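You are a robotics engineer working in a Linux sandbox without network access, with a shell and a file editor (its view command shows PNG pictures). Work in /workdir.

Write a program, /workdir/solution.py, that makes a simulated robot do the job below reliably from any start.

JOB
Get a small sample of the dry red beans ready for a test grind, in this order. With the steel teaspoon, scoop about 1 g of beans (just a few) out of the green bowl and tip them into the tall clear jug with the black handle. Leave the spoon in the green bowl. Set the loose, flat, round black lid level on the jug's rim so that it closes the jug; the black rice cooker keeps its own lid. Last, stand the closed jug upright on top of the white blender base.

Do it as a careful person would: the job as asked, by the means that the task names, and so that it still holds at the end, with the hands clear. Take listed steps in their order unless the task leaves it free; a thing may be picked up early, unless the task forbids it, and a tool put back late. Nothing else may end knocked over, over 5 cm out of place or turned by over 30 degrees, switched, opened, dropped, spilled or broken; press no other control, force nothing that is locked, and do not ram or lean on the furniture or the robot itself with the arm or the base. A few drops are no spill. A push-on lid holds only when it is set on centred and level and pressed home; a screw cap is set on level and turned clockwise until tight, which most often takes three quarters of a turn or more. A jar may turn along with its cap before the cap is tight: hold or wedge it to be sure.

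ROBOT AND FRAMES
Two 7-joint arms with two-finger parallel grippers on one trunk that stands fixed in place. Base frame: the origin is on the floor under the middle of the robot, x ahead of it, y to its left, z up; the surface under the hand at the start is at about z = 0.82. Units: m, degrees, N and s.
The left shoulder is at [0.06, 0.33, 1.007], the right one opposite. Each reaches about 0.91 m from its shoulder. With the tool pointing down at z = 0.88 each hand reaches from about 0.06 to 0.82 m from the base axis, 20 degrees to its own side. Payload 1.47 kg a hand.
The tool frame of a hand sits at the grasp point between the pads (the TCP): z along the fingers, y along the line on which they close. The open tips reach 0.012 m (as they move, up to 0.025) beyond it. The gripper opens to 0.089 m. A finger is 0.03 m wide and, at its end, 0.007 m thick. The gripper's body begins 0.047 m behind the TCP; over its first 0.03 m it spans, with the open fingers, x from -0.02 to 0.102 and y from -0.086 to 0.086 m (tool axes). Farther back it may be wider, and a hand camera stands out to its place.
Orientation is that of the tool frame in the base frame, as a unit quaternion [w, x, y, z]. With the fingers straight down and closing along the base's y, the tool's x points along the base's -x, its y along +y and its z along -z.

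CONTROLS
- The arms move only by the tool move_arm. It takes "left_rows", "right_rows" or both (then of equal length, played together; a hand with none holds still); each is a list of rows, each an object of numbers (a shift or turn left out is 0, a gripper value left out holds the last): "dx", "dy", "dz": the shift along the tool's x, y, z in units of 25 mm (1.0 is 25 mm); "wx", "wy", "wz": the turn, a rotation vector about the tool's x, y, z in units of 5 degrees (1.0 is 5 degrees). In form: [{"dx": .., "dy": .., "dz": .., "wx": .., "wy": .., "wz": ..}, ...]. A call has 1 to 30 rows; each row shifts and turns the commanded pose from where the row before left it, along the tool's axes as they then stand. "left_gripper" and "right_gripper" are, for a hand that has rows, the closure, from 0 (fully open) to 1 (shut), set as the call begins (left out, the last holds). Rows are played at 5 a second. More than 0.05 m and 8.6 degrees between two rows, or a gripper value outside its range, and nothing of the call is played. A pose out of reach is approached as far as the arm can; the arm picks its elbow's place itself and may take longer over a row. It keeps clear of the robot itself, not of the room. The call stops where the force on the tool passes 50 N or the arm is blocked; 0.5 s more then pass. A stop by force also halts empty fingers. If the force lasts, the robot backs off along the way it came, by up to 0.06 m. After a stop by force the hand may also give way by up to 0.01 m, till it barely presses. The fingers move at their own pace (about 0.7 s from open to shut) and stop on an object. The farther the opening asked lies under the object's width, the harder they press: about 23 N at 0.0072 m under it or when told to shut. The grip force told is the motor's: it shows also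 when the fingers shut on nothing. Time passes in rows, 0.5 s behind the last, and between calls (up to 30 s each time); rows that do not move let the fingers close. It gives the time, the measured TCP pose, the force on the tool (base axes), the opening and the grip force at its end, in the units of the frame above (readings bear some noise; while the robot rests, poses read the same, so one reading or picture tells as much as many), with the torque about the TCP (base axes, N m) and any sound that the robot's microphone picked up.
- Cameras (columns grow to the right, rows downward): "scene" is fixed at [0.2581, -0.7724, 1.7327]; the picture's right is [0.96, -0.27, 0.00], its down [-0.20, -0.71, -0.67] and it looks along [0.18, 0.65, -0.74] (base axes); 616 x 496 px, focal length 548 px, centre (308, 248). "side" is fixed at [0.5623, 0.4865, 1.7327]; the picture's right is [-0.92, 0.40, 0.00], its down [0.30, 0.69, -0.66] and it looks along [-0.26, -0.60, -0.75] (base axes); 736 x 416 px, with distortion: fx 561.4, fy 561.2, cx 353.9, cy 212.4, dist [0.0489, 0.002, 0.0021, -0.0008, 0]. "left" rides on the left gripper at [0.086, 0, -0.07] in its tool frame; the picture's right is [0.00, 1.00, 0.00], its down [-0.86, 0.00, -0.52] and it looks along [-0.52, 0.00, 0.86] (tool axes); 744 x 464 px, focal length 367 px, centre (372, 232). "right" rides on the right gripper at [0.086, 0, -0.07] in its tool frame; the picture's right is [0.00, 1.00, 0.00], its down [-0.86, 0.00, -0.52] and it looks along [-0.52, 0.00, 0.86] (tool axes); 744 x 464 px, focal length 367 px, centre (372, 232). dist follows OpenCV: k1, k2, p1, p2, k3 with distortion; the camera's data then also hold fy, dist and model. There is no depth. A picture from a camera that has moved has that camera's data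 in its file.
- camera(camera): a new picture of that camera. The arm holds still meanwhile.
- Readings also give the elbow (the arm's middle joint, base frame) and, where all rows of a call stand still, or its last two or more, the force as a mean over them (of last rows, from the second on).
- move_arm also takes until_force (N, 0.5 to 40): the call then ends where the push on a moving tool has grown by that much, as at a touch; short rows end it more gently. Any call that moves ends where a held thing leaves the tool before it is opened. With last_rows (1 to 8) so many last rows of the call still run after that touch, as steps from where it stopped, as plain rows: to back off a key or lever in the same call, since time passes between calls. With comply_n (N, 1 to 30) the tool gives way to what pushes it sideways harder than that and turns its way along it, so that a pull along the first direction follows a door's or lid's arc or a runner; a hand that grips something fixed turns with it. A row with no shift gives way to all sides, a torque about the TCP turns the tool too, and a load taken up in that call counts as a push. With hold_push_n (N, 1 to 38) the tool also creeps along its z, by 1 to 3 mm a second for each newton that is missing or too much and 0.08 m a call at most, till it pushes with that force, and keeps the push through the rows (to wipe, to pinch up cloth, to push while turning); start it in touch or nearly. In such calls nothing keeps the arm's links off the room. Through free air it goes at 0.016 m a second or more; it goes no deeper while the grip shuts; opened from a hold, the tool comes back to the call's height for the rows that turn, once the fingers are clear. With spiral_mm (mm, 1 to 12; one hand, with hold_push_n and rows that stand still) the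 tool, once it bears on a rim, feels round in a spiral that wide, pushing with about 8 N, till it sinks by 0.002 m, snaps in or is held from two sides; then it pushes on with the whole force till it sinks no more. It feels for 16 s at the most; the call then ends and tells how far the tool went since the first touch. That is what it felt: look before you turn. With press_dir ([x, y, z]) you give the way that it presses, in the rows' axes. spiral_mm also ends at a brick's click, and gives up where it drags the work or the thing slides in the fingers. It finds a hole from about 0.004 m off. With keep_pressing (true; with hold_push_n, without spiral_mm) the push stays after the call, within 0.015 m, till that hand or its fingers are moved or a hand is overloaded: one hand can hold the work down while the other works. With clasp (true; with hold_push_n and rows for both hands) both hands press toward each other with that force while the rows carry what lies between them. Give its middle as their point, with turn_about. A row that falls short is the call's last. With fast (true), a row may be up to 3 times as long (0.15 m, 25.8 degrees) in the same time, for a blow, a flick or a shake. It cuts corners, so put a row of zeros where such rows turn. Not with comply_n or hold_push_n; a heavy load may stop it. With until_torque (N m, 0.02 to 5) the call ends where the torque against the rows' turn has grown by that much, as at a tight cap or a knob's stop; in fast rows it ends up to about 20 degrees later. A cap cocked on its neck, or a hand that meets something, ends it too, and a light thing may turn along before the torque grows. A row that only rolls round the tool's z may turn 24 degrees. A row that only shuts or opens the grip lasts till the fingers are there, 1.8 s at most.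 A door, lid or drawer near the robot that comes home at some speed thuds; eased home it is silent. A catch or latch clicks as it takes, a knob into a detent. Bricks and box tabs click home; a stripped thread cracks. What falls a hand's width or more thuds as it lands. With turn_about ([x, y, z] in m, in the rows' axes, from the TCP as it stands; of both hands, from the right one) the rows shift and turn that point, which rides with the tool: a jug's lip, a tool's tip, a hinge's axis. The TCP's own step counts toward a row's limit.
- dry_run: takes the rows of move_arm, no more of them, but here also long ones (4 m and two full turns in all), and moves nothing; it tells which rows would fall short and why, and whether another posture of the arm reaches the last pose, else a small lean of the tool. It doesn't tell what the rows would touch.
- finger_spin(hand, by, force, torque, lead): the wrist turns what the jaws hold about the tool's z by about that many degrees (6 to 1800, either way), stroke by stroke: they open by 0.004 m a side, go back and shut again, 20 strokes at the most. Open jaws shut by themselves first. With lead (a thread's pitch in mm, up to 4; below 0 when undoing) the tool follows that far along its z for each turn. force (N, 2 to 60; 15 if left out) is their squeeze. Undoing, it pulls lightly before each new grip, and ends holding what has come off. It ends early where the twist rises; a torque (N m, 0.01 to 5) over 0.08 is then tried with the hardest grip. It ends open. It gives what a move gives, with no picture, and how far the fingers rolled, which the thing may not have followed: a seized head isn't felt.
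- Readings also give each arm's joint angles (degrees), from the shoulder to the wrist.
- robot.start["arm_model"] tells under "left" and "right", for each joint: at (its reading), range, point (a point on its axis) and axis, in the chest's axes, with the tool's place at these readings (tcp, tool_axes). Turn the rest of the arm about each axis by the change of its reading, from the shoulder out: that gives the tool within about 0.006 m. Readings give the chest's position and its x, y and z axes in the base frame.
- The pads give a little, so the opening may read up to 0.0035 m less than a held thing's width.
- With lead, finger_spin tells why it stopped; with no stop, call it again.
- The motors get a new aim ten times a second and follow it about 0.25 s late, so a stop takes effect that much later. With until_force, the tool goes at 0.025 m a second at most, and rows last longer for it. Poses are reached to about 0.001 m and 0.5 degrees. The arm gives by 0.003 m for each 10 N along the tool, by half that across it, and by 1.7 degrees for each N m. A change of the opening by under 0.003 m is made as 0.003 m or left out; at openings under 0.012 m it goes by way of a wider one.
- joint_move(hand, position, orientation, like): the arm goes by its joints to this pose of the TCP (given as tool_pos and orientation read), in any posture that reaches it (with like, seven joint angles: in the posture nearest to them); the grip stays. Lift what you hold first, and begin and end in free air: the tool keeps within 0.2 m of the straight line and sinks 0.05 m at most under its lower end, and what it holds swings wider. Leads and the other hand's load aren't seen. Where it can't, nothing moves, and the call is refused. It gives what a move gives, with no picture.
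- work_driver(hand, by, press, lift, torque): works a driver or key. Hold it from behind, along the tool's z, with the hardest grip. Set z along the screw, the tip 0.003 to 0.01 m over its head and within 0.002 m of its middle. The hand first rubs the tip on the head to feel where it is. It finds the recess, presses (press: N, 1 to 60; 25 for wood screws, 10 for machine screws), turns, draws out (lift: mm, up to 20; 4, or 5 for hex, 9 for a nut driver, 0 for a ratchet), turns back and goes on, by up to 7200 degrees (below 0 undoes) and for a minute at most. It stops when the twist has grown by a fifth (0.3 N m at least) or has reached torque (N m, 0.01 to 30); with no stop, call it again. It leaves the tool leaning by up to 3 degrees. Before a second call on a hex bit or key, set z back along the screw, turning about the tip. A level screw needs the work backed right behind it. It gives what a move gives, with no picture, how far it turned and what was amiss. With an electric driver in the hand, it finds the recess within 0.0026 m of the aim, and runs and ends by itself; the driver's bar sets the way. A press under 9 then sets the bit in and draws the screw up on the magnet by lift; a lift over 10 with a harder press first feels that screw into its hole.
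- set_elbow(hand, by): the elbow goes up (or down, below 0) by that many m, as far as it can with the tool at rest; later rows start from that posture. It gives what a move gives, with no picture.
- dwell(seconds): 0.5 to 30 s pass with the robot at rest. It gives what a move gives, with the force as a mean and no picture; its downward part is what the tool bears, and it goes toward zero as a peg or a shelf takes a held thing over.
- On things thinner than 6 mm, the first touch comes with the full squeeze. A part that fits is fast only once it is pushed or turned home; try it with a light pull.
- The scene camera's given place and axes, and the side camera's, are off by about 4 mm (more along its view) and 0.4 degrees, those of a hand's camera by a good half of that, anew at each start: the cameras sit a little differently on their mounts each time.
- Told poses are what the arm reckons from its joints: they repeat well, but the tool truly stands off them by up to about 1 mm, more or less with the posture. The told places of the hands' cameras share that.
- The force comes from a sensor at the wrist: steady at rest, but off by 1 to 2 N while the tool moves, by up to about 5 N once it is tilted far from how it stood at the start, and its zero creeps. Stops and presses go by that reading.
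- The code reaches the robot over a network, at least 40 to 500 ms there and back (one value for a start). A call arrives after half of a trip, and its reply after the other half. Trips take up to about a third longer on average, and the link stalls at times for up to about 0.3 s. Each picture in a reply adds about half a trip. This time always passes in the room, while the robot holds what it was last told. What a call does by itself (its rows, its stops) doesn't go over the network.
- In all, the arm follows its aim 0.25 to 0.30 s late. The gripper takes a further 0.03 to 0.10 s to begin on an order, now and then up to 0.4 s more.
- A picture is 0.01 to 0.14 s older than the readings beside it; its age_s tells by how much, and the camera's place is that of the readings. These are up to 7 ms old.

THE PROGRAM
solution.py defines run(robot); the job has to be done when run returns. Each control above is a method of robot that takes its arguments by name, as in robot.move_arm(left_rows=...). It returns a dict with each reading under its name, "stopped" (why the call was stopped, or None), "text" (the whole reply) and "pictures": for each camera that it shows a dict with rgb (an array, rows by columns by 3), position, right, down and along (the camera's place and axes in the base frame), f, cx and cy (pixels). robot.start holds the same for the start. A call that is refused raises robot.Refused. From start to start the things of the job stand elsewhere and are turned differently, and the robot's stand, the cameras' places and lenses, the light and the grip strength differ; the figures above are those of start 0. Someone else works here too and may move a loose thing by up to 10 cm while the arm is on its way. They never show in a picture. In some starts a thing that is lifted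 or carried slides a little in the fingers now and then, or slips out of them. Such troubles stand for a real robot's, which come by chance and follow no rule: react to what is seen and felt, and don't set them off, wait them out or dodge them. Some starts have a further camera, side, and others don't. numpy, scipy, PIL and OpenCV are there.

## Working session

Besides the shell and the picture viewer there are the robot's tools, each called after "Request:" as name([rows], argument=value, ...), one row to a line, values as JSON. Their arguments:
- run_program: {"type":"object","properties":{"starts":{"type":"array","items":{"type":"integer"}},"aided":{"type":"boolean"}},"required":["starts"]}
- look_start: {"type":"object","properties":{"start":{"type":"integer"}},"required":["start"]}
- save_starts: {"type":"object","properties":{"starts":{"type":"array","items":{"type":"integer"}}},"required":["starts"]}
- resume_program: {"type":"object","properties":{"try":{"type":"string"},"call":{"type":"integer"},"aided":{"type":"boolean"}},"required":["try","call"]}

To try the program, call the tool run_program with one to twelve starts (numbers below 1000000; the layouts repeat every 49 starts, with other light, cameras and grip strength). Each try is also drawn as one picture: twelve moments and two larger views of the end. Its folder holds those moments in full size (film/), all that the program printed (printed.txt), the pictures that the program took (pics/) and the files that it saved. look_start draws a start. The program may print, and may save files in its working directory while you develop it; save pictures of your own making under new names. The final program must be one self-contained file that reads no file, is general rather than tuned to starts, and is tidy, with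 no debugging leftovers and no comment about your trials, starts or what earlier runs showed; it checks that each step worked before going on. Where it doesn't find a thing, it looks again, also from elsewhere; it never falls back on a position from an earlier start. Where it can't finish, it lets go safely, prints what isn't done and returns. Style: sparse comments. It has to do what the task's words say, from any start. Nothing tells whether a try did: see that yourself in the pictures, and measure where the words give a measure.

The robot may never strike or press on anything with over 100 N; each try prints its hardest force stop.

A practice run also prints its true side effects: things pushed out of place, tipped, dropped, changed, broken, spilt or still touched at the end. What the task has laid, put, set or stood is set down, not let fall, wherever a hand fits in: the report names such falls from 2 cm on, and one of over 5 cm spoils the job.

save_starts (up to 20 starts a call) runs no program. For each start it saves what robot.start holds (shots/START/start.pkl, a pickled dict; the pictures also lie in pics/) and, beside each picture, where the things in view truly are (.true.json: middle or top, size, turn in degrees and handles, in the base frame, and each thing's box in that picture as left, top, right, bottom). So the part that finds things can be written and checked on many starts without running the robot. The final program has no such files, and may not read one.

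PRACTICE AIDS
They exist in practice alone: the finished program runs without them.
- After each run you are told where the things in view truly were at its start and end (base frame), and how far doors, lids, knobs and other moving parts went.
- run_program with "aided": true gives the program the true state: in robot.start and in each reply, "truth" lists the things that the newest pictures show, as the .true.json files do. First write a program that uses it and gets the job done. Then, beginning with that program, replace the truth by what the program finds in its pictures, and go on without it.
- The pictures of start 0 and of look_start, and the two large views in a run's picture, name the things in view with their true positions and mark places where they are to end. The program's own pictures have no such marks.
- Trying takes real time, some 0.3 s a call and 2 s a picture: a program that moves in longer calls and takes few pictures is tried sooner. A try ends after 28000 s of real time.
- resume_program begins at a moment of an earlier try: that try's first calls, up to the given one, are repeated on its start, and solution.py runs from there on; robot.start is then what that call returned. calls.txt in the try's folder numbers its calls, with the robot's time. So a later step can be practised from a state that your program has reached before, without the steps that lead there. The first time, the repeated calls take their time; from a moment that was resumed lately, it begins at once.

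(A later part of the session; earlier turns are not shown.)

```bash
cd /workdir && ls && ls runs 2>/dev/null | tail -20; wc -l src/*.py; cat src/i_job.py
```

```text
__pycache__
build.sh
dev
pics
runs
shots
solution.py
src
start0
tmp
034_start1037
034_start1038
034_start1039
034_start1040
034_start1041
034_start1042
034_start1043
035_start1037
036_start1044
036_start1045
036_start1046
036_start1047
036_start1048
036_start1049
036_start1050
036_start1051
036_start1052
036_start1053
036_start1054
036_start1055
   137 src/a_geom.py
   246 src/b_plan.py
   318 src/d_see.py
   202 src/e_find.py
   212 src/f_rig.py
    92 src/g_ways.py
   263 src/h_hands.py
   507 src/i_job.py
  1977 total
# ---------------------------------------------------------------- the job

class Job(Hands):

    WANTED = 4  # beans of about 0.27 g
    PATIENCE = 16  # strokes, after which a bean more or less will do
    SCOOPING_SLIP, LAYING_SLIP = (0.012, 19, 22), (0.025, 32, 30)

    def __init__(self, robot):
        super().__init__(robot)
        self.beans, self.beans_done = 0, False
        self.strokes, self.keen = [], 0.0

    # ------------------------------------------------------------ beans

    def fetch_beans(self):
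        while self.beans < self.WANTED - (len(self.strokes) >= self.PATIENCE and not self.keep_level):
            if len(self.strokes) >= 40:
                raise Trouble("the spoon does not take up the right number of beans")
            if not self.keep_level:
                self.have_spoon()
                self.take_stroke()
            least, most = self.count_beans() if tilt(self.held_pose()) < 35 else (0, np.inf)
            leeway = len(self.strokes) >= self.PATIENCE
            if most > min(self.WANTED - self.beans, least) + leeway:  # too many, or in doubt
                self.keen = max(self.keen - 0.3, 0.0)
                self.tip_back()
            elif most:
                self.deliver(most)
            else:
                self.keen, self.keep_level = min(self.keen + 0.4, 1.0), False
                self.withdraw(self.holder)
            self.progress()
        if self.held and not beans_show_in_jug(self.peer_into_jug(), self.where("jug")[0]):
            self.beans //= 2  # some may lie hidden under the cone
            raise Trouble("no beans show in the jug")
        self.beans_done = True

    def spoon_leg(self, hand, in_hand, touch, poses):
        return [(self.planner(hand, touch, 0.007, ("spoon", in_hand), True), gripping(in_hand, poses))]

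    def stroke_leg(self, hand, in_hand, yaw):
        bowl = self.where("bowl")[0]
        return self.spoon_leg(hand, in_hand, ("bowl", "table"), into_bowl(bowl, yaw) + scoop(bowl, yaw, self.keen))

    def delivery_legs(self, hand, in_hand, start, tip):
        way = tipping(self.where("jug")[0], JUG_H, *tip)
        lifted = raised(start, max(way[0][0][2] - start[0][2], 0.001))
        return self.spoon_leg(hand, in_hand, (), [start, lifted, way[0]]) + self.spoon_leg(hand, in_hand, ("jug",), way)

    def plan_stroke(self, hand, in_hand):
        """The heading and legs of a stroke, if may be through beans that the last ones left alone, from which the jug can be reached."""
        bowl, jug = self.where("bowl")[0], self.where("jug")[0]
        now = bearing((self.pose(hand)[1] @ in_hand[1])[:, 0]) if self.strokes else 0.0
        worn = lambda yaw: sum(0.3 * 0.6 ** k for k, old in enumerate(self.strokes[::-1]) if yaw == old)
        stroke = functools.cache(lambda yaw: self.rate(hand, self.stroke_leg(hand, in_hand, yaw)))
        tipped = functools.cache(lambda tip: self.rate(hand, self.spoon_leg(hand, in_hand, ("jug",), tipping(jug, JUG_H, *tip))))
        legs = lambda yaw, tip: self.stroke_leg(hand, in_hand, yaw) + self.delivery_legs(hand, in_hand, scoop(bowl, yaw)[-1], tip)
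        options = [(worn(yaw) + abs(wrap(yaw - now)) / 600 + abs(wrap(tip[0] - yaw)) / 700, (yaw, tip))
                   for yaw in YAWS for tip in TIPPINGS if abs(wrap(tip[0] - yaw)) <= 120]
        rate = lambda yaw, tip: -1 if stroke(yaw) <= 0 or tipped(tip) < 0.2 else self.rate(hand, legs(yaw, tip))
        yaw, tip = self.choose(options, rate, "scoop and tip the beans")
        return yaw, legs(yaw, tip)

    def pinch_legs(self, hand, spoon, *how):
        return [(self.planner(hand, ("table", "spoon"), JAWS["spoon"], (), True), spoon_descent(spoon, *how))]

    def snag(self, spoon, *how):
        """How deep the spoon would brush other things on its way up."""
        way = np.array([p for p, _ in subdivide(spoon_descent(spoon, *how), 0.01, 90)])
        balls = moved_balls(spoon, LOADS["spoon"])
        return max(0.0, -post_gap(balls[:, :3] + (way - way[-1])[:, None], balls[:, 3], self.counter.posts_but("spoon")).min())

    def spoon_sits_well(self):
        limits = self.LAYING_SLIP if self.beans_done else self.SCOOPING_SLIP
        return bool(self.pinched) and self.unseen < 5 and (np.abs(self.slip - (0, 4, 0)) < limits).all()

    def have_spoon(self):
        """See to it that a hand holds the spoon in a grip that is fit for scooping."""
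        @functools.cache
        def can_scoop(hand):
            try:
                return bool(self.plan_stroke(hand, compose(inverse(spoon_descent(self.where("spoon"), 25, 0)[-1]), self.where("spoon"))))
            except Blocked:
                return False

        def rate(least, hand, *how):
            score = self.rate(hand, self.pinch_legs(hand, self.where("spoon"), *how))
            return score if score > least and not self.snag(self.where("spoon"), *how) and can_scoop(hand) else -1

        if self.held and self.spoon_sits_well():
            return
        if self.held:
            self.lay_spoon_aside()
        hands = HANDS if self.where("bowl")[0][1] > -0.2 else HANDS[::-1]
        if not any(map(can_scoop, hands)):
            raise Blocked("no clear way to scoop and tip the beans")
        options = [(abs(lean - 25) / 60 + abs(slant - 15) / 300 + 0.05 * hands.index(hand), (hand, lean, slant))
                   for hand in HANDS for lean, slant in ((25, 15), (25, 0), (30, 30), (35, 35), (18, 0), (12, 0))]
        plan = lambda least: self.choose(options, functools.partial(rate, least), "take the spoon for scooping", least)
        try:
            how = plan(0.4)
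        except Blocked:
            self.shift_spoon([hand for hand in hands if can_scoop(hand)])
            how = plan(0.0)
        self.pinch_spoon(*how)
        self.see_held()
        if not self.spoon_sits_well():
            raise Trouble("the spoon sits askew in the fingers")

    def shift_spoon(self, takers):
        """Take a hemmed-in spoon in any way, and lay it where it can be taken properly."""
        spoon = self.where("spoon")
        slopes = ((15, 0), (0, 0), (25, 25), (35, 35), (25, 55), (-15, -15), (-30, -35), (-25, -55))
        ways = [(lean, slant, along, around) for lean, slant in slopes for along in (0.0, -0.025, -0.045) for around in (0, 180)]
        options = [(abs(abs(lean) - 15) / 200 + abs(slant) / 400 + 0.05 * bool(around) - 4 * along + 40 * self.snag(spoon, lean, slant, along, around),
                    (hand, lean, slant, along, around)) for hand in HANDS for lean, slant, along, around in ways]
        self.pinch_spoon(*self.choose(options, lambda hand, *how: self.rate(hand, self.pinch_legs(hand, spoon, *how)), "reach the spoon"))
        self.pinched = None
        self.lay_spoon_aside(takers)

    def lay_spoon_aside(self, takers=HANDS):
        self.put_aside(suits=lambda pose: max(self.rate(hand, self.pinch_legs(hand, pose, 25, 15)) for hand in takers))

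    def pinch_spoon(self, hand, *how):
        way = lambda: spoon_descent(self.where("spoon"), *how)[:-1]
        self.park(other(hand))
        self.withdraw(hand)
        self.grip(hand, JAWS["spoon"])
        self.travel(hand, self.pinch_legs(hand, self.where("spoon"), *how))
        self.close_in(hand, "spoon", way, ("table", "spoon"))
        self.centre_over_spoon(hand, way)
        self.level_spoon(hand, *how)
        self.centre_over_spoon(hand, way)
        if not self.touch(hand, -0.022 * UP, 3):
            raise Trouble("the fingers did not meet the counter")
        back = way()[::-1]
        self.take_hold(hand, "spoon")
        self.pinched = self.in_hand = squared(self.in_hand)
        self.slip, self.unseen = np.zeros(3), 0
        self.go(hand, back[0], step=0.004)
        self.go(hand, *back[1:], step=0.025)
        self.check_hold()

    def centre_over_spoon(self, hand, way):
        for _ in range(3):
            picture = self.picture(hand)
            pose, found, _ = self.counter.refit("spoon", self.where("spoon"), picture, (0.005, 0.002, 0.001, 0.0005))
            if not found:
                self.counter.missing.add("spoon")
                raise Trouble("the spoon is not between the fingers")
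            self.counter.poses["spoon"] = pose
            shift, (p, r) = way()[-1][0] - picture.tool[0], self.pose(hand)
            SAY('   centring', np.round(1000 * r.T @ shift, 2), round(found, 2))  #DEV
            if abs(shift @ r[:, 1]) < 0.0008 and np.linalg.norm(shift) < 0.002:
                return
            self.go(hand, (p + shift, way()[-1][1]))

    def level_spoon(self, hand, lean, _slant, _along=0, around=0):
        """A spoon may lie rolled on its round bowl. Where there is room, a light press on both its edges levels it."""
        here = self.pose(hand)
        for lean in (lean, 0, -35 if around else 35):
            rim = spoon_descent(self.where("spoon"), lean, 0, 0.045 + 0.014 * np.sign(lean) * np.cos(np.radians(around)), around)[-1]
            way = [here, raised(here, 0.008), raised(rim, 0.022), raised(rim, 0.008)]
            if self.rate_from_here(hand, [(self.planner(hand, ("table", "spoon")), way)]) > 0.3:
                self.creep(hand, *way[1:3])
                self.touch(hand, -0.017 * UP, 2.5)
                self.go(hand, way[2], step=0.004)
                return self.go(hand, way[1], way[0], step=0.015)
        SAY('   no room to level')  #DEV

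    def dip_into_bowl(self, way, legs):
        """Bring the spoon's tip to just over the beans, and see there once more how it sits."""
        hand, touch = self.holder, ("bowl", "table")
        self.travel(hand, legs)
        self.close_in(hand, "bowl", lambda: way()[:3], touch)
        self.see_held(self.check_way(hand, lambda: way()[2:], touch, "bowl", self.where("bowl")))
        self.go(hand, way()[3], step=0.02)
        self.see_held()
        if not self.spoon_sits_well():
            self.go(hand, way()[2], way()[1], step=0.02)
            raise Trouble("the spoon has slid in the fingers")

    def take_stroke(self):
        hand = self.holder
        self.park(other(hand))
        self.withdraw(hand)
        yaw, legs = self.plan_stroke(hand, self.in_hand)
        way = lambda: self.stroke_leg(hand, self.in_hand, yaw)[0][1]
        self.dip_into_bowl(way, legs)
        self.strokes.append(yaw)
        self.keep_level = True
        self.go(hand, *way()[3:-2], step=0.005, degrees=2.5)
        self.go(hand, *way()[-2:], step=0.01, degrees=3)

    def count_beans(self):
        """Count what lies in the spoon, and again once it lies still."""
        counts = []
        while len(counts) < 2 or (counts[-1] != counts[-2] and len(counts) < 5):
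            self.feel(self.holder)
            self.check_hold()
            MARK(self, 'count')  #DEV
            picture = self.picture(self.holder)
            self.see_held(picture)
            counts.append(beans_in_spoon(picture, compose(picture.tool, self.in_hand)))
        SAY('   COUNT', counts, 'in jug', self.beans)  #DEV
        return counts[-1]

    def tip_back(self):
        hand, now, bowl = self.holder, self.held_pose(), self.where("bowl")
        way = lambda height, tip: tipping(bowl[0], height, *tip)
        over = lambda *how: [now, spoon_over(bowl[0], now[0][2] - TABLE + 0.015, bearing(now[1][:, 0]), -8)] + way(*how)
        options = [(abs(wrap(tip[0] - bearing(now[1][:, 0]))) / 500 + 3 * (height - 0.04), (height, tip))
                   for tip in TIPPINGS + [(yaw, 58, 0) for yaw in YAWS] for height in (0.04, BOWL_H, 0.1, 0.14)]
        rate = lambda *how: self.rate_from_here(hand, self.spoon_leg(hand, self.in_hand, ("bowl",), over(*how)))
        how = self.choose(options, rate, "tip the beans back")
        self.bring(over(*how)[1:3], step=0.015, degrees=4)
        self.check_way(hand, list, (), "bowl", bowl)
        self.bring(way(*how)[1:3], step=0.015, degrees=6)
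        self.feel(hand)
        self.bring(way(*how)[3:])
        self.keep_level = False
        self.withdraw(hand)

    def plan_delivery(self):
        hand, now = self.holder, self.held_pose()
        options = [(abs(wrap(tip[0] - bearing(now[1][:, 0]))) / 500, (tip,)) for tip in TIPPINGS]
        tip, = self.choose(options, lambda tip: self.rate_from_here(hand, self.delivery_legs(hand, self.in_hand, now, tip)), "tip the beans into the jug")
        return tip, self.delivery_legs(hand, self.in_hand, now, tip)[0][1]

    def deliver(self, count):
        hand = self.holder
        self.park(other(hand))
        self.go(hand, self.plan_delivery()[1][1], step=0.015)
        MARK(self, 'lifted')  #DEV
        self.see_held(self.look(hand))
        was = self.where("jug")
        tip, way = self.plan_delivery()
        self.go(hand, *way[1:], step=0.012, degrees=3)
        self.counter.sighted.clear()
        again = int(np.clip(count, *self.count_beans()))
        self.check_way(hand, list, (), "jug", was)
        self.confirm("jug")
        if again > max(count, self.WANTED - self.beans):
            return self.tip_back()
        poses = tipping(self.where("jug")[0], JUG_H, *tip)
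        self.bring(poses[:2], step=0.01, degrees=5)
        self.beans += again
        self.bring(poses[2:3], step=0.01, degrees=5)
        self.feel(hand)
        self.bring(poses[3:])
        left = max(self.count_beans())
        self.beans -= min(left, again)
        if left:
            self.tip_back()
        self.keep_level = False

    def peer_into_jug(self):
        """A picture from straight over the jug, with the spoon swung out of the line of sight."""
        hand, yaw = self.holder, bearing(self.held_pose()[1][:, 0])

        def legs(more, roll):
            r = attitude(yaw + more, 0, roll) @ pointing(0, 25)
            return [(self.planner(hand), [(at(self.where("jug")[0], 0.375) - r @ CAMERA_AT, r)])]

        options = [(abs(more) / 300, (more, roll)) for more in (0, -45, 45, -90, 90, 180) for roll in (-20, 20)]
        self.travel(hand, legs(*self.choose(options, lambda *how: self.rate(hand, legs(*how)), "look into the jug")))
        MARK(self, 'injug')  #DEV
        return self.check_way(hand, list, (), "jug", self.where("jug"))

    def leave_spoon(self):
        if self.held or "spoon" in self.counter.poses:
            self.have_spoon()
            self.lay_spoon_in_bowl()

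    def lay_spoon_in_bowl(self):
        hand = self.holder
        way = lambda yaw: gripping(self.in_hand, into_bowl(self.where("bowl")[0], yaw) + laying(self.where("bowl")[0], yaw))
        legs = lambda yaw: [(self.planner(hand, ("bowl", "table"), 0.024), way(yaw) + [raised(backed(way(yaw)[-1], 0.05), 0.1)])]
        handle_end = lambda yaw: at(self.where("bowl")[0] - 0.085 * heading(yaw), 0.07)
        now = bearing(self.held_pose()[1][:, 0])
        options = [(abs(wrap(yaw - now)) / 600 + 2 * max(0.1 - self.counter.room_at(handle_end(yaw), "bowl"), 0), (yaw,)) for yaw in YAWS]
        self.park(other(hand))
        yaw, = self.choose(options, lambda yaw: self.rate(hand, legs(yaw)), "lay the spoon in the bowl")
        self.dip_into_bowl(lambda: way(yaw), legs(yaw))
        self.go(hand, *way(yaw)[3:], step=0.005, degrees=2.5)
        self.release()
        self.counter.extra["spoon handle"] = [[*handle_end(yaw)[:2], 0.015, TABLE + 0.05, TABLE + 0.09]]
        self.withdraw(hand)
        self.check_spoon_in_bowl(hand, yaw)

    def check_spoon_in_bowl(self, hand, yaw):
        for look in (lambda: self.look(hand), lambda: self.look_at(self.where("bowl")[0])):
            MARK(self, 'laid')  #DEV
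            picture = look()
            resting = spoon_at(self.where("bowl")[0], yaw, 0.03, 0.006, 31)
            _, found, in_sight = fit(spoon_handle_edges, resting, [picture], (0.005, 0.005, 0.001, 0, 0.02, 0.1), (0.008, 0.004, 0.002, 0.001))
            SAY('   rests', round(found, 2), round(in_sight, 2))  #DEV
            if found * in_sight > 0.7:
                return
        self.counter.discover("spoon", [picture])
        if "spoon" in self.counter.poses:
            raise Trouble("the spoon lies beside the bowl")
        print("The spoon was let go in the bowl, but does not show clearly there.")

    # ------------------------------------------------------------ lid

    def lid_legs(self, hand, lift, *how):
        down = lid_descent(lift[0], *how)
        load = "lid", compose(inverse(down[-1]), lift[0])
        return [(self.planner(hand, ("lid",), JAWS["lid"], ahead=True), down + gripping(load[1], lift[1:3])),
                (self.planner(hand, ("lid", "table"), 2 * KNOB_R, load, True), gripping(load[1], lift[2:]))]

    def seating_leg(self, hand, in_hand, yaw):
        """Down onto the jug's rim and off again, with the tool's x toward yaw."""
        r = attitude(yaw - bearing(in_hand[1][0]))
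        down = gripping(in_hand, [(at(self.where("jug")[0], height), r) for height in (JUG_H + 0.04, JUG_H + 0.008, LID_SEAT)])
        return [(self.planner(hand, ("lid", "jug"), JAWS["lid"], ("lid", in_hand), True), down + [backed(down[-1], 0.05)])]

    def take_lid(self):
        lid, lift = self.where("lid"), self.lifting("lid", JUG_H + 0.04)
        seats = functools.cache(lambda hand, lean, yaw: self.rate(hand, self.seating_leg(hand, compose(inverse(lid_descent(lid, 0, lean)[-1]), lid), yaw)))
        takes = functools.cache(lambda hand, *how: self.rate(hand, self.lid_legs(hand, lift, *how)))
        options = [(0.1 * (hand == "left") + (lean / 50) ** 2 + abs(turned) / 600 + abs(yaw - 180) / 1000, (hand, yaw, lean, turned))
                   for hand in HANDS for yaw in range(0, 360, 45) for lean in (0, -15, 15, -30, 30) for turned in range(-135, 181, 45)]
        rate = lambda hand, yaw, lean, turned: takes(hand, yaw, lean) > 0 and min(takes(hand, yaw, lean), seats(hand, lean, (yaw + turned) % 360))
        hand, *how, _ = self.choose(options, rate, "take the lid")
        self.park(other(hand), self.where("jug")[0] + 0.12 * UP)
        self.withdraw(hand)
        self.grip(hand, JAWS["lid"])
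        self.travel(hand, self.lid_legs(hand, lift, *how))
        self.close_in(hand, "lid", lambda: lid_descent(self.where("lid"), *how), ("lid",))
        lift = self.lifting("lid", JUG_H + 0.04)
        picture = self.take_hold(hand, "lid")
        lift = gripping(self.in_hand, lift)
        self.see_held(picture)
        self.go(hand, *lift[1:3], step=0.005)
        self.go(hand, lift[3], step=0.025)

    def close_jug(self):
        if "jug" in self.counter.poses:
            if not self.held:
                self.take_lid()
            self.seat_lid()
        self.confirm("closed jug")

    def seat_lid(self):
        hand, counter = self.holder, self.counter
        self.park(other(hand), self.where("jug")[0] + 0.12 * UP)
        self.see_held(self.look(hand))
        now, was = bearing(self.pose(hand)[1][:, 0]), self.where("jug")
        options = [(abs(wrap(yaw - now)) / 500, (yaw,)) for yaw in range(0, 360, 15)]
        leg = lambda yaw: self.seating_leg(hand, self.in_hand, yaw)
        straight = lambda yaw: self.rate_from_here(hand, [(self.planner(hand), [self.pose(hand), leg(yaw)[0][1][0]])] + leg(yaw))
        yaw, = self.choose(options, lambda yaw: max(straight(yaw), 0.4 * self.rate(hand, leg(yaw))), "put the lid on the jug")
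        way = lambda: leg(yaw)[0][1]
        self.travel(hand, leg(yaw))
        if counter.doubt["jug"] > 0.008:
            self.look_at(self.where("jug")[0] + 0.1 * UP)
        self.see_held(self.check_way(hand, way, ("jug",), "jug", was))
        self.creep(hand, way()[0], way()[1])
        self.lower(5)
        self.see_held()
        lid = self.held_pose()
        SAY('   seat', np.round(1000 * (lid[0] - at(self.where('jug')[0], LID_SEAT)), 1), round(tilt(lid), 1))  #DEV
        if abs(lid[0][2] - TABLE - LID_SEAT) > 0.005:
            counter.doubt["jug"] = 0.02
            self.go(hand, raised(self.pose(hand), 0.05), step=0.01)
            raise Trouble("the lid does not sink into the jug's mouth")
        self.release()
        jug = counter.forget("jug")
        counter.expect("closed jug", jug[0], bearing(jug[1][:, 0]), 0.01)
        self.look(hand)

    # ------------------------------------------------------------ jug

    CARRIES = [(abs(turned) / 600 + 2 * (height - BASE_H - 0.04), (height, turned))
               for height in (BASE_H + 0.04, 0.28) for turned in (0, -35, 35, -70, 70, -110, 110)]

    def on_base(self, within):
        return bool(np.linalg.norm(self.where("closed jug")[0] - at(self.where("base")[0], BASE_H)) < within)

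    def take_jug(self, name, carries, what):
        """Lift the jug by its handle, in a grip that allows one of the carries to the base, if any are given."""
        lift, seat = self.lifting(name, 0.04), at(self.where("base")[0], BASE_H)

        def legs(hand, side, swing, dip, *carry):
            down = jug_descent(lift[0], side, swing, dip)
            load = name, compose(inverse(down[-1]), lift[0])
            jug = self.counter.poses.pop(name)
            up = [(self.planner(hand, (), JAWS[name], ahead=True), down[1:] + gripping(load[1], lift[1:]))]
            up += self.carrying_legs(hand, load, lift[-1], seat, *carry) if carry else []
            self.counter.poses[name] = jug
            return [(self.planner(hand, (), JAWS[name], ahead=True), down[:2])] + up

        takes = functools.cache(lambda hand, *how: self.rate(hand, legs(hand, *how)))
        options = [(dip / 70 + swing / 80 + penalty, (hand, side, swing, dip, *carry)) for hand in HANDS
                   for side in (-1, 1) for swing, dip in JUG_GRIPS for penalty, carry in carries or [(0, ())]]
        hand, *how = self.choose(options, lambda *how: takes(*how[:4]) > 0 and takes(*how), what)
        self.park(other(hand), lift[0][0] + 0.12 * UP)
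        self.withdraw(hand)
        self.grip(hand, JAWS[name])
        self.travel(hand, legs(hand, *how))
        self.close_in(hand, name, lambda: jug_descent(self.where(name), *how[:3]), (name,))
        lift = self.lifting(name, 0.04)
        self.empty_force = self.pose(hand)[1].T @ self.feel(hand)
        self.take_hold(hand, name)
        self.keep_level = True
        self.bring(lift[1:], step=0.004)
        self.see_held()

    def mount_jug(self):
        if self.held or not self.on_base(0.012):
            if not self.held:
                self.take_jug("closed jug", self.CARRIES, "put the jug on the base")
            self.stand_jug()
        self.confirm("closed jug")
        if not self.on_base(0.012):
            raise Trouble("the jug stands off the middle of the base")

    def stand_jug(self):
        hand, seat = self.holder, lambda: at(self.where("base")[0], BASE_H)
        self.park(other(hand), seat() + 0.06 * UP)
        self.look(hand)
        jug, was = self.held_pose(), self.where("base")
        rate = lambda *how: self.rate_from_here(hand, self.carrying_legs(hand, (self.held, self.in_hand), jug, seat(), *how))
        height, turned = self.choose(self.CARRIES, rate, "carry the jug to the base")
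        way = lambda: carrying(jug, seat(), height, turned)
        self.bring(way()[1:2], step=0.015, degrees=3)
        self.see_held(self.check_way(hand, lambda: gripping(self.in_hand, way()[1:]), (), "base", was))
        self.bring(way()[1:2], step=0.015, degrees=3)
        self.bring(way()[2:], step=0.015, degrees=3)
        with contextlib.suppress(Blocked):
            self.counter.doubt["base"] = max(self.counter.doubt["base"], 0.006)  # jug and base are best judged in one picture
            self.look_at(seat() + 0.1 * UP, (0.36, 0.44, 0.52))
        self.set_down(seat(), bearing(way()[-1][1][:, 0]))
        self.park(hand)
        self.counter.sighted.clear()
        self.look(hand)

    def move_jug(self):
        """Stand the jug where it is easier to work at and round."""
        name, = self.counter.poses.keys() & set(JUGS)
        old, spoon = self.where(name), self.counter.poses.get("spoon")

        def drawback(pose):
            crowding = max(0.12 - post_gap(spoon[0][None], np.zeros(1), posts_of(name, pose)), 0) if spoon else 0
            under_cupboard = max(pose[0][0] - self.counter.wall + CUPBOARD_DEPTH + 0.1, 0)
            change = np.linalg.norm(pose[0] - old[0]) + angle_between(pose[1], old[1]) / 1000
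            return 6 * crowding + 4 * under_cupboard + abs(wrap(bearing(pose[1][:, 0]) - 180)) / 400 + 5 * max(0.08 - change, 0)

        self.take_jug(name, None, "move the jug")
        self.put_aside(drawback)

    def clear_away(self):
        for hand in HANDS:
            self.park(hand)

    # ------------------------------------------------------------ setbacks

    def recover(self, blocked=False):
        """Get back to a state from which the step can be taken up again."""
        if self.held:
            self.feel(self.holder)
        if self.held and not self.holding():
            self.lose_hold()
        for hand in HANDS:
            self.withdraw(hand)
        self.find_missing()
        if not self.held:
            return blocked and self.move_jug()
        again = blocked or self.setbacks % 3 == 0 or not self.holding_well() or self.held == "jug"
        if self.held == "spoon" and self.keep_level and (again or self.setbacks >= 2):
            self.tip_back()
        if again:
            self.lay_spoon_aside() if self.held == "spoon" else self.put_aside()

    def give_up(self):
        for action in (self.recover, self.put_aside, self.clear_away):
            try:
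                if self.held or action != self.put_aside:
                    action()
            except Trouble as trouble:
                print(f"While stopping: {trouble}")


def run(robot):
    job, trouble = Job(robot), None
    steps = [("finding the things", job.survey), ("tipping the beans into the jug", job.fetch_beans),
             ("leaving the spoon in the bowl", job.leave_spoon), ("closing the jug", job.close_jug),
             ("standing the jug on the base", job.mount_jug), ("moving the hands clear", job.clear_away)]
    while steps:
        try:
            SAY('STEP', steps[0][0], job.setbacks)  #DEV
            if job.setbacks:
                job.recover(isinstance(trouble, Blocked))
            steps[0][1]()
            steps.pop(0)
            job.progress()
        except Trouble as latest:
            SAY('TROUBLE', latest)  #DEV
            job.setbacks, trouble = job.setbacks + 1, latest
            if job.setbacks > 10:
                job.give_up()
                print(f"Stopped: {trouble}. Not done: " + ", ".join(what for what, _ in steps) + ".")
                return
    print(f"Done, with {job.beans} beans in the jug.")
```

```bash
cd /workdir && cat src/h_hands.py
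```

```text
# ---------------------------------------------------------------- finding, taking and putting down

class Hands(Rig):
    """What all steps of the job share."""

    def __init__(self, robot):
        super().__init__(robot)
        self.setbacks, self.tried, self.views = 0, [], []
        self.pinched, self.slip, self.unseen = None, np.zeros(3), 0
        self.first_pictures = [self.picture(hand, robot.start["pictures"][hand]) for hand in HANDS]
        self.counter.measure_wall(self.first_pictures)

    def where(self, name):
        if name not in self.counter.poses:
            raise Trouble(f"it is not known where the {name} is")
        return self.counter.poses[name]

    def progress(self):
        self.setbacks, self.tried = 0, []

    def choose(self, options, rate, what, least=0.0):
        """The best option; one that keeps ending in setbacks gives way to the next."""
        option = best_of([(penalty + 0.25 * self.tried.count((what, option[:3])), option) for penalty, option in options], rate, what, least)
        if self.setbacks:
            self.tried.append((what, option[:3]))
        return option

    def rate(self, hand, legs):
        return best_posture(legs, self.joints(hand))[1]

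    def rate_from_here(self, hand, legs):
        room = min(planner.hand_clearance(poses) for planner, poses in legs) / 0.015
        return room if room <= 0 else min(room, follow_legs(legs, self.joints(hand)[None])[0])

    def survey(self):
        for hand in HANDS:
            self.park(hand)
        pictures = [self.picture(hand) for hand in HANDS]
        for hand, *both in zip(HANDS, self.first_pictures, pictures):
            offsets, found = zip(*map(camera_offset, both))
            self.offsets[hand] = np.average(offsets, 0, np.array(found) ** 4 + 1e-9) * (max(found) > 0.5)
            for picture in both:
                picture.correct(self.offsets[hand])
        for name in ("bowl", "jug", "lid", "base", "cooker", *MUGS, "spoon"):
            self.counter.discover(name, self.first_pictures + pictures)
        self.counter.missing |= {"bowl", "jug", "lid", "base", "spoon"} - self.counter.poses.keys()
        for picture in pictures:
            self.counter.update(picture)
        self.find_missing()

    def look_at(self, target, distances=(0.2, 0.1, 0.32)):
        """A closer look with a free hand, past the other arm and from a side not tried lately."""
        eye = lambda yaw, away: at(target + away * heading(yaw), 0.47)
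        legs = lambda hand, *side: [(self.planner(hand, ahead=not self.held), [viewpoint(eye(*side), target)])]
        busy_arm = self.arm_balls(self.holder, self.joints(self.holder)) if self.held else []

        def drawback(hand, spot):
            stale = sum(max(0.0, 0.5 - 2 * np.linalg.norm(spot - old)) for old in self.views[-5:])
            hidden = screened(target + box(*[(-0.05, 0.05)] * 3), spot, [], busy_arm).mean()
            return stale + hidden + 0.3 * np.linalg.norm(spot - self.pose(hand)[0])

        options = [(drawback(hand, eye(yaw, away)) + abs(away - distances[0]), (hand, yaw, away))
                   for hand in HANDS if hand != self.holder for yaw in YAWS for away in distances]
        hand, *side = self.choose(options, lambda hand, *side: self.rate(hand, legs(hand, *side)), "look closer", 0.4)
        self.views.append(eye(*side))
        if not self.held:
            self.park(other(hand))
        self.withdraw(hand)
        self.travel(hand, legs(hand, *side))
        picture = self.picture(hand)
        self.counter.update(picture)
        return picture

    def find_missing(self):
        """Look from one place after another until all is found again."""
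        counter = self.counter
        around = [at((counter.wall - back, y), 0) for back, y in ((0.45, 0.15), (0.45, -0.15), (0.25, 0.0), (0.35, 0.35), (0.35, -0.35))]
        for attempt in range(10):
            if not counter.missing:
                return
            name = min(counter.missing)
            if attempt < 2:
                picture = self.picture(HANDS[attempt])
                counter.update(picture)
            else:
                picture = self.look_at(self.where(name)[0] if name in counter.poses and attempt < 5 else around[attempt % 5])
            for name in sorted(counter.missing):
                counter.discover(name, [picture])
        if counter.missing:
            raise Trouble("cannot find the " + " and the ".join(sorted(counter.missing)))

    def check_way(self, hand, poses, touch, name=None, was=None):
        """Look, and make sure that the way is clear and that the thing aimed at is still about where it was."""
        picture = self.look(hand)
        if self.counter.missing:
            raise Trouble(f"the {min(self.counter.missing)} is not where it was")
        if name:
            p, r = self.where(name)
            if np.linalg.norm(p - was[0]) > 0.02 or (name in ("spoon", *JUGS) and angle_between(r, was[1]) > 10):
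                raise Trouble(f"the {name} has moved")
        if self.planner(hand, touch).hand_clearance([self.pose(hand)] + poses()) < -0.003:
            raise Trouble("something stands in the way")
        return picture

    def confirm(self, name):
        if name not in self.counter.sighted:
            self.counter.missing.add(name)
            raise Trouble(f"the {name} does not show")

    def close_in(self, hand, name, way, touch):
        """Follow a way toward a thing stage by stage, aiming anew after each look."""
        was = self.where(name)
        for stage in range(1, len(way())):
            if stage < 3:
                self.counter.sighted.clear()
            self.check_way(hand, lambda: way()[stage:], touch, name, was)
            if stage == len(way()) - 1:
                self.confirm(name)
            self.creep(hand, way()[stage])

    def lifting(self, name, height):
        """The way of a thing off where it stands, first edging away from neighbours that may overhang it."""
        p, r = pose = self.where(name)
        shifts = np.concatenate([reach * heading(np.arange(0, 360, 30)) for reach in (0, 0.02, 0.04)])
        column = np.concatenate([moved_balls(raised(pose, h), LOADS[name]) for h in np.arange(0.02, 0.22, 0.04)])
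        taller = [post for post in self.counter.posts_but(name) if post[4] > p[2] + 0.03]
        gaps = post_gap(column[:, :3] + shifts[:, None], column[:, 3], taller)
        p = p + shifts[np.argmax(np.minimum(gaps, 0.012) - 0.1 * np.linalg.norm(shifts, axis=1))]
        return [pose, raised(pose, 0.015), (p + 0.02 * UP, r), (at(p, max(height, p[2] - TABLE + 0.04)), r)]

    def take_hold(self, hand, name):
        """Shut the fingers on a thing; returns the picture of it in the hand."""
        self.grip(hand, 0)
        picture = self.picture(hand)
        self.holder, self.held, self.in_hand = hand, name, compose(inverse(picture.tool), self.counter.forget(name))
        if not self.holding_well():
            self.lose_hold()
            raise Trouble(f"the fingers missed the {name}")
        return picture

    def check_hold(self):
        if not self.holding_well():
            raise Trouble(f"the {self.held} is not in the fingers as it should be")

    def let_go(self):
        hand, name, pose = self.holder, self.held, self.held_pose()
        self.holder = self.held = self.pinched = None
        self.keep_level = False
        self.grip(hand, JAWS[name] + 0.004 * (name != "lid"))
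        return pose

    def lose_hold(self):
        name, (p, r) = self.held, self.let_go()
        on_base = name in JUGS and np.linalg.norm((p - self.where("base")[0])[:2]) < 0.05
        self.counter.expect(name, at(p, BASE_H * on_base), bearing(r[:, 0]), 0.1)
        self.counter.missing.add(name)

    def bring(self, poses, **options):
        self.go(self.holder, *gripping(self.in_hand, poses), **options)

    def see_held(self, picture=None):
        """Measure how the thing sits in the fingers."""
        if not self.holding():
            raise Trouble(f"the {self.held} has slipped out")
        picture = picture or self.picture(self.holder)
        if self.held == "spoon":
            slip = spoon_slip(picture, compose(picture.tool, self.pinched)) if self.pinched else None
            self.unseen = self.unseen + 1 if slip is None else 0
            if slip is not None:
                self.slip, self.in_hand = slip, compose(self.pinched, [part[0] for part in slipped(slip[None])])
                HELD(self, compose(picture.tool, self.in_hand), 1, 1)  #DEV
            return
        pose = compose(picture.tool, self.in_hand)
        if self.held == "lid":
            pose, found, _ = fit(EDGES["lid"], pose, [picture], (0.004, 0.002, 0.004, 0.03, 0.05, 0), (0.012, 0.008, 0.004, 0.002, 0.001), pivot=LID_H * UP)
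        else:
            pose, found = hanging_jug(self.held, pose, [picture, self.picture(other(self.holder))], functools.partial(self.counter.screens, self.held))
        HELD(self, pose, found, 0)  #DEV
        if found > 0.4:
            self.in_hand = compose(inverse(picture.tool), pose)

    def lower(self, force):
        """Lower what is held, giving way sideways, until what is under it pushes back with that force."""
        hand = self.holder
        free = self.feel(hand)
        self.touch(hand, -0.04 * UP, 2)
        for _ in range(25):
            push = self.feel(hand) - free
            if not self.holding():
                raise Trouble(f"the {self.held} has slipped out")
            if push[2] > force:
                return
            p, r = self.pose(hand)
            self.go(hand, (p + np.r_[np.clip(0.0003 * push[:2], -0.002, 0.002), -0.001], r))
        raise Trouble(f"the {self.held} met nothing to stand on")

    def release(self):
        """Open the fingers, give way to the thing if it leans on one, and back out; returns its pose."""
        hand, name = self.holder, self.held
        pose = self.let_go()
        for _ in range(6 if name in JUGS else 0):
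            p, r = self.pose(hand)
            push = r[:, 1] @ self.feel(hand) - self.empty_force[1]
            SAY('   push', round(push, 1))  #DEV
            if abs(push) < 1.2:
                break
            self.go(hand, (p + 0.003 * np.sign(push) * r[:, 1], r))
        self.go(hand, backed(self.pose(hand), 0.05), step=0.01)
        return pose

    def set_down(self, place, yaw):
        """From over a place, stand what is held on it and let go."""
        hand, name = self.holder, self.held
        for height in (0.03, 0.015):
            self.see_held()
            self.creep(hand, *gripping(self.in_hand, [(place + height * UP, attitude(yaw))]))
        self.lower(12 if name in JUGS else 1.5)
        p, r = self.release()
        self.counter.expect(name, np.r_[p[:2], place[2]], bearing(r[:, 0]), 0.02)
        self.counter.sighted.clear()
        self.look(hand)

    def carrying_legs(self, hand, load, start, place, height, turned):
        """With a load carried level from a pose to a place at a height, set down there and left."""
        (name, in_hand), jaws = load, JAWS[load[0]]
        over = gripping(in_hand, carrying(start, place, height, turned))
        seat = raised(over[-1], place[2] - TABLE - height)
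        under = ("table", "base") if place[2] > TABLE else ("table",)
        return [(self.planner(hand, (name, "table"), jaws, load, True), over), (self.planner(hand, (name, *under), jaws, load, True), [over[-1], seat]),
                (self.planner(hand, (name, "table"), jaws, (), True), [seat, backed(seat, 0.055)])]

    def put_aside(self, drawback=lambda pose: 0.0, suits=lambda pose: AMPLE):
        """Set what is held down on a free part of the counter that suits."""
        hand, name, now, counter = self.holder, self.held, self.held_pose(), self.counter
        yaw, size = bearing(now[1][:, 0]), 0.05 if name == "spoon" else 0.08
        spots = [now[0][:2]] + [(counter.wall - back, y) for back in (0.56, 0.5, 0.44, 0.38) for y in np.arange(-0.3, 0.35, 0.05)]
        heights = (max(now[0][2] - TABLE, 0.04), 0.12, 0.25) if self.keep_level else (JUG_H + 0.03,)
        laid = lambda x, y, turned: (at((x, y), 0), attitude(yaw + turned))
        options = [(0.3 * np.linalg.norm(now[0][:2] - (x, y)) + 3 * max(size + 0.07 - room, 0) + 2 * max(counter.wall - 0.48 - x, 0) + abs(turned) / 2000
                    + height / 2 + drawback(laid(x, y, turned)), (x, y, turned, height)) for x, y in spots if x > counter.wall - 0.58
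                   if (room := counter.room_at(at((x, y), 0.02))) > size for turned in range(-135, 181, 45) for height in heights]

        def legs(x, y, turned, height):
            return self.carrying_legs(hand, (name, self.in_hand), now, at((x, y), 0), height, turned)[not self.keep_level:]

        def rate(*how):
            score = (self.rate_from_here if self.keep_level else self.rate)(hand, legs(*how))
            return score if score <= 0 else min(score, suits(laid(*how[:3])))

        how = self.choose(options, rate, f"put the {name} down")
        place = laid(*how[:3])[0]
        self.park(other(hand), place + 0.15 * UP)
        if self.keep_level:
            self.go(hand, *legs(*how)[0][1][1:], step=0.015, degrees=3)
        else:
            self.travel(hand, legs(*how))
        self.check_way(hand, lambda: legs(*how)[-2][1], ("table",))
        self.set_down(place, yaw + how[2])
        self.withdraw(hand)
        self.look(hand)
        self.confirm(name)
```

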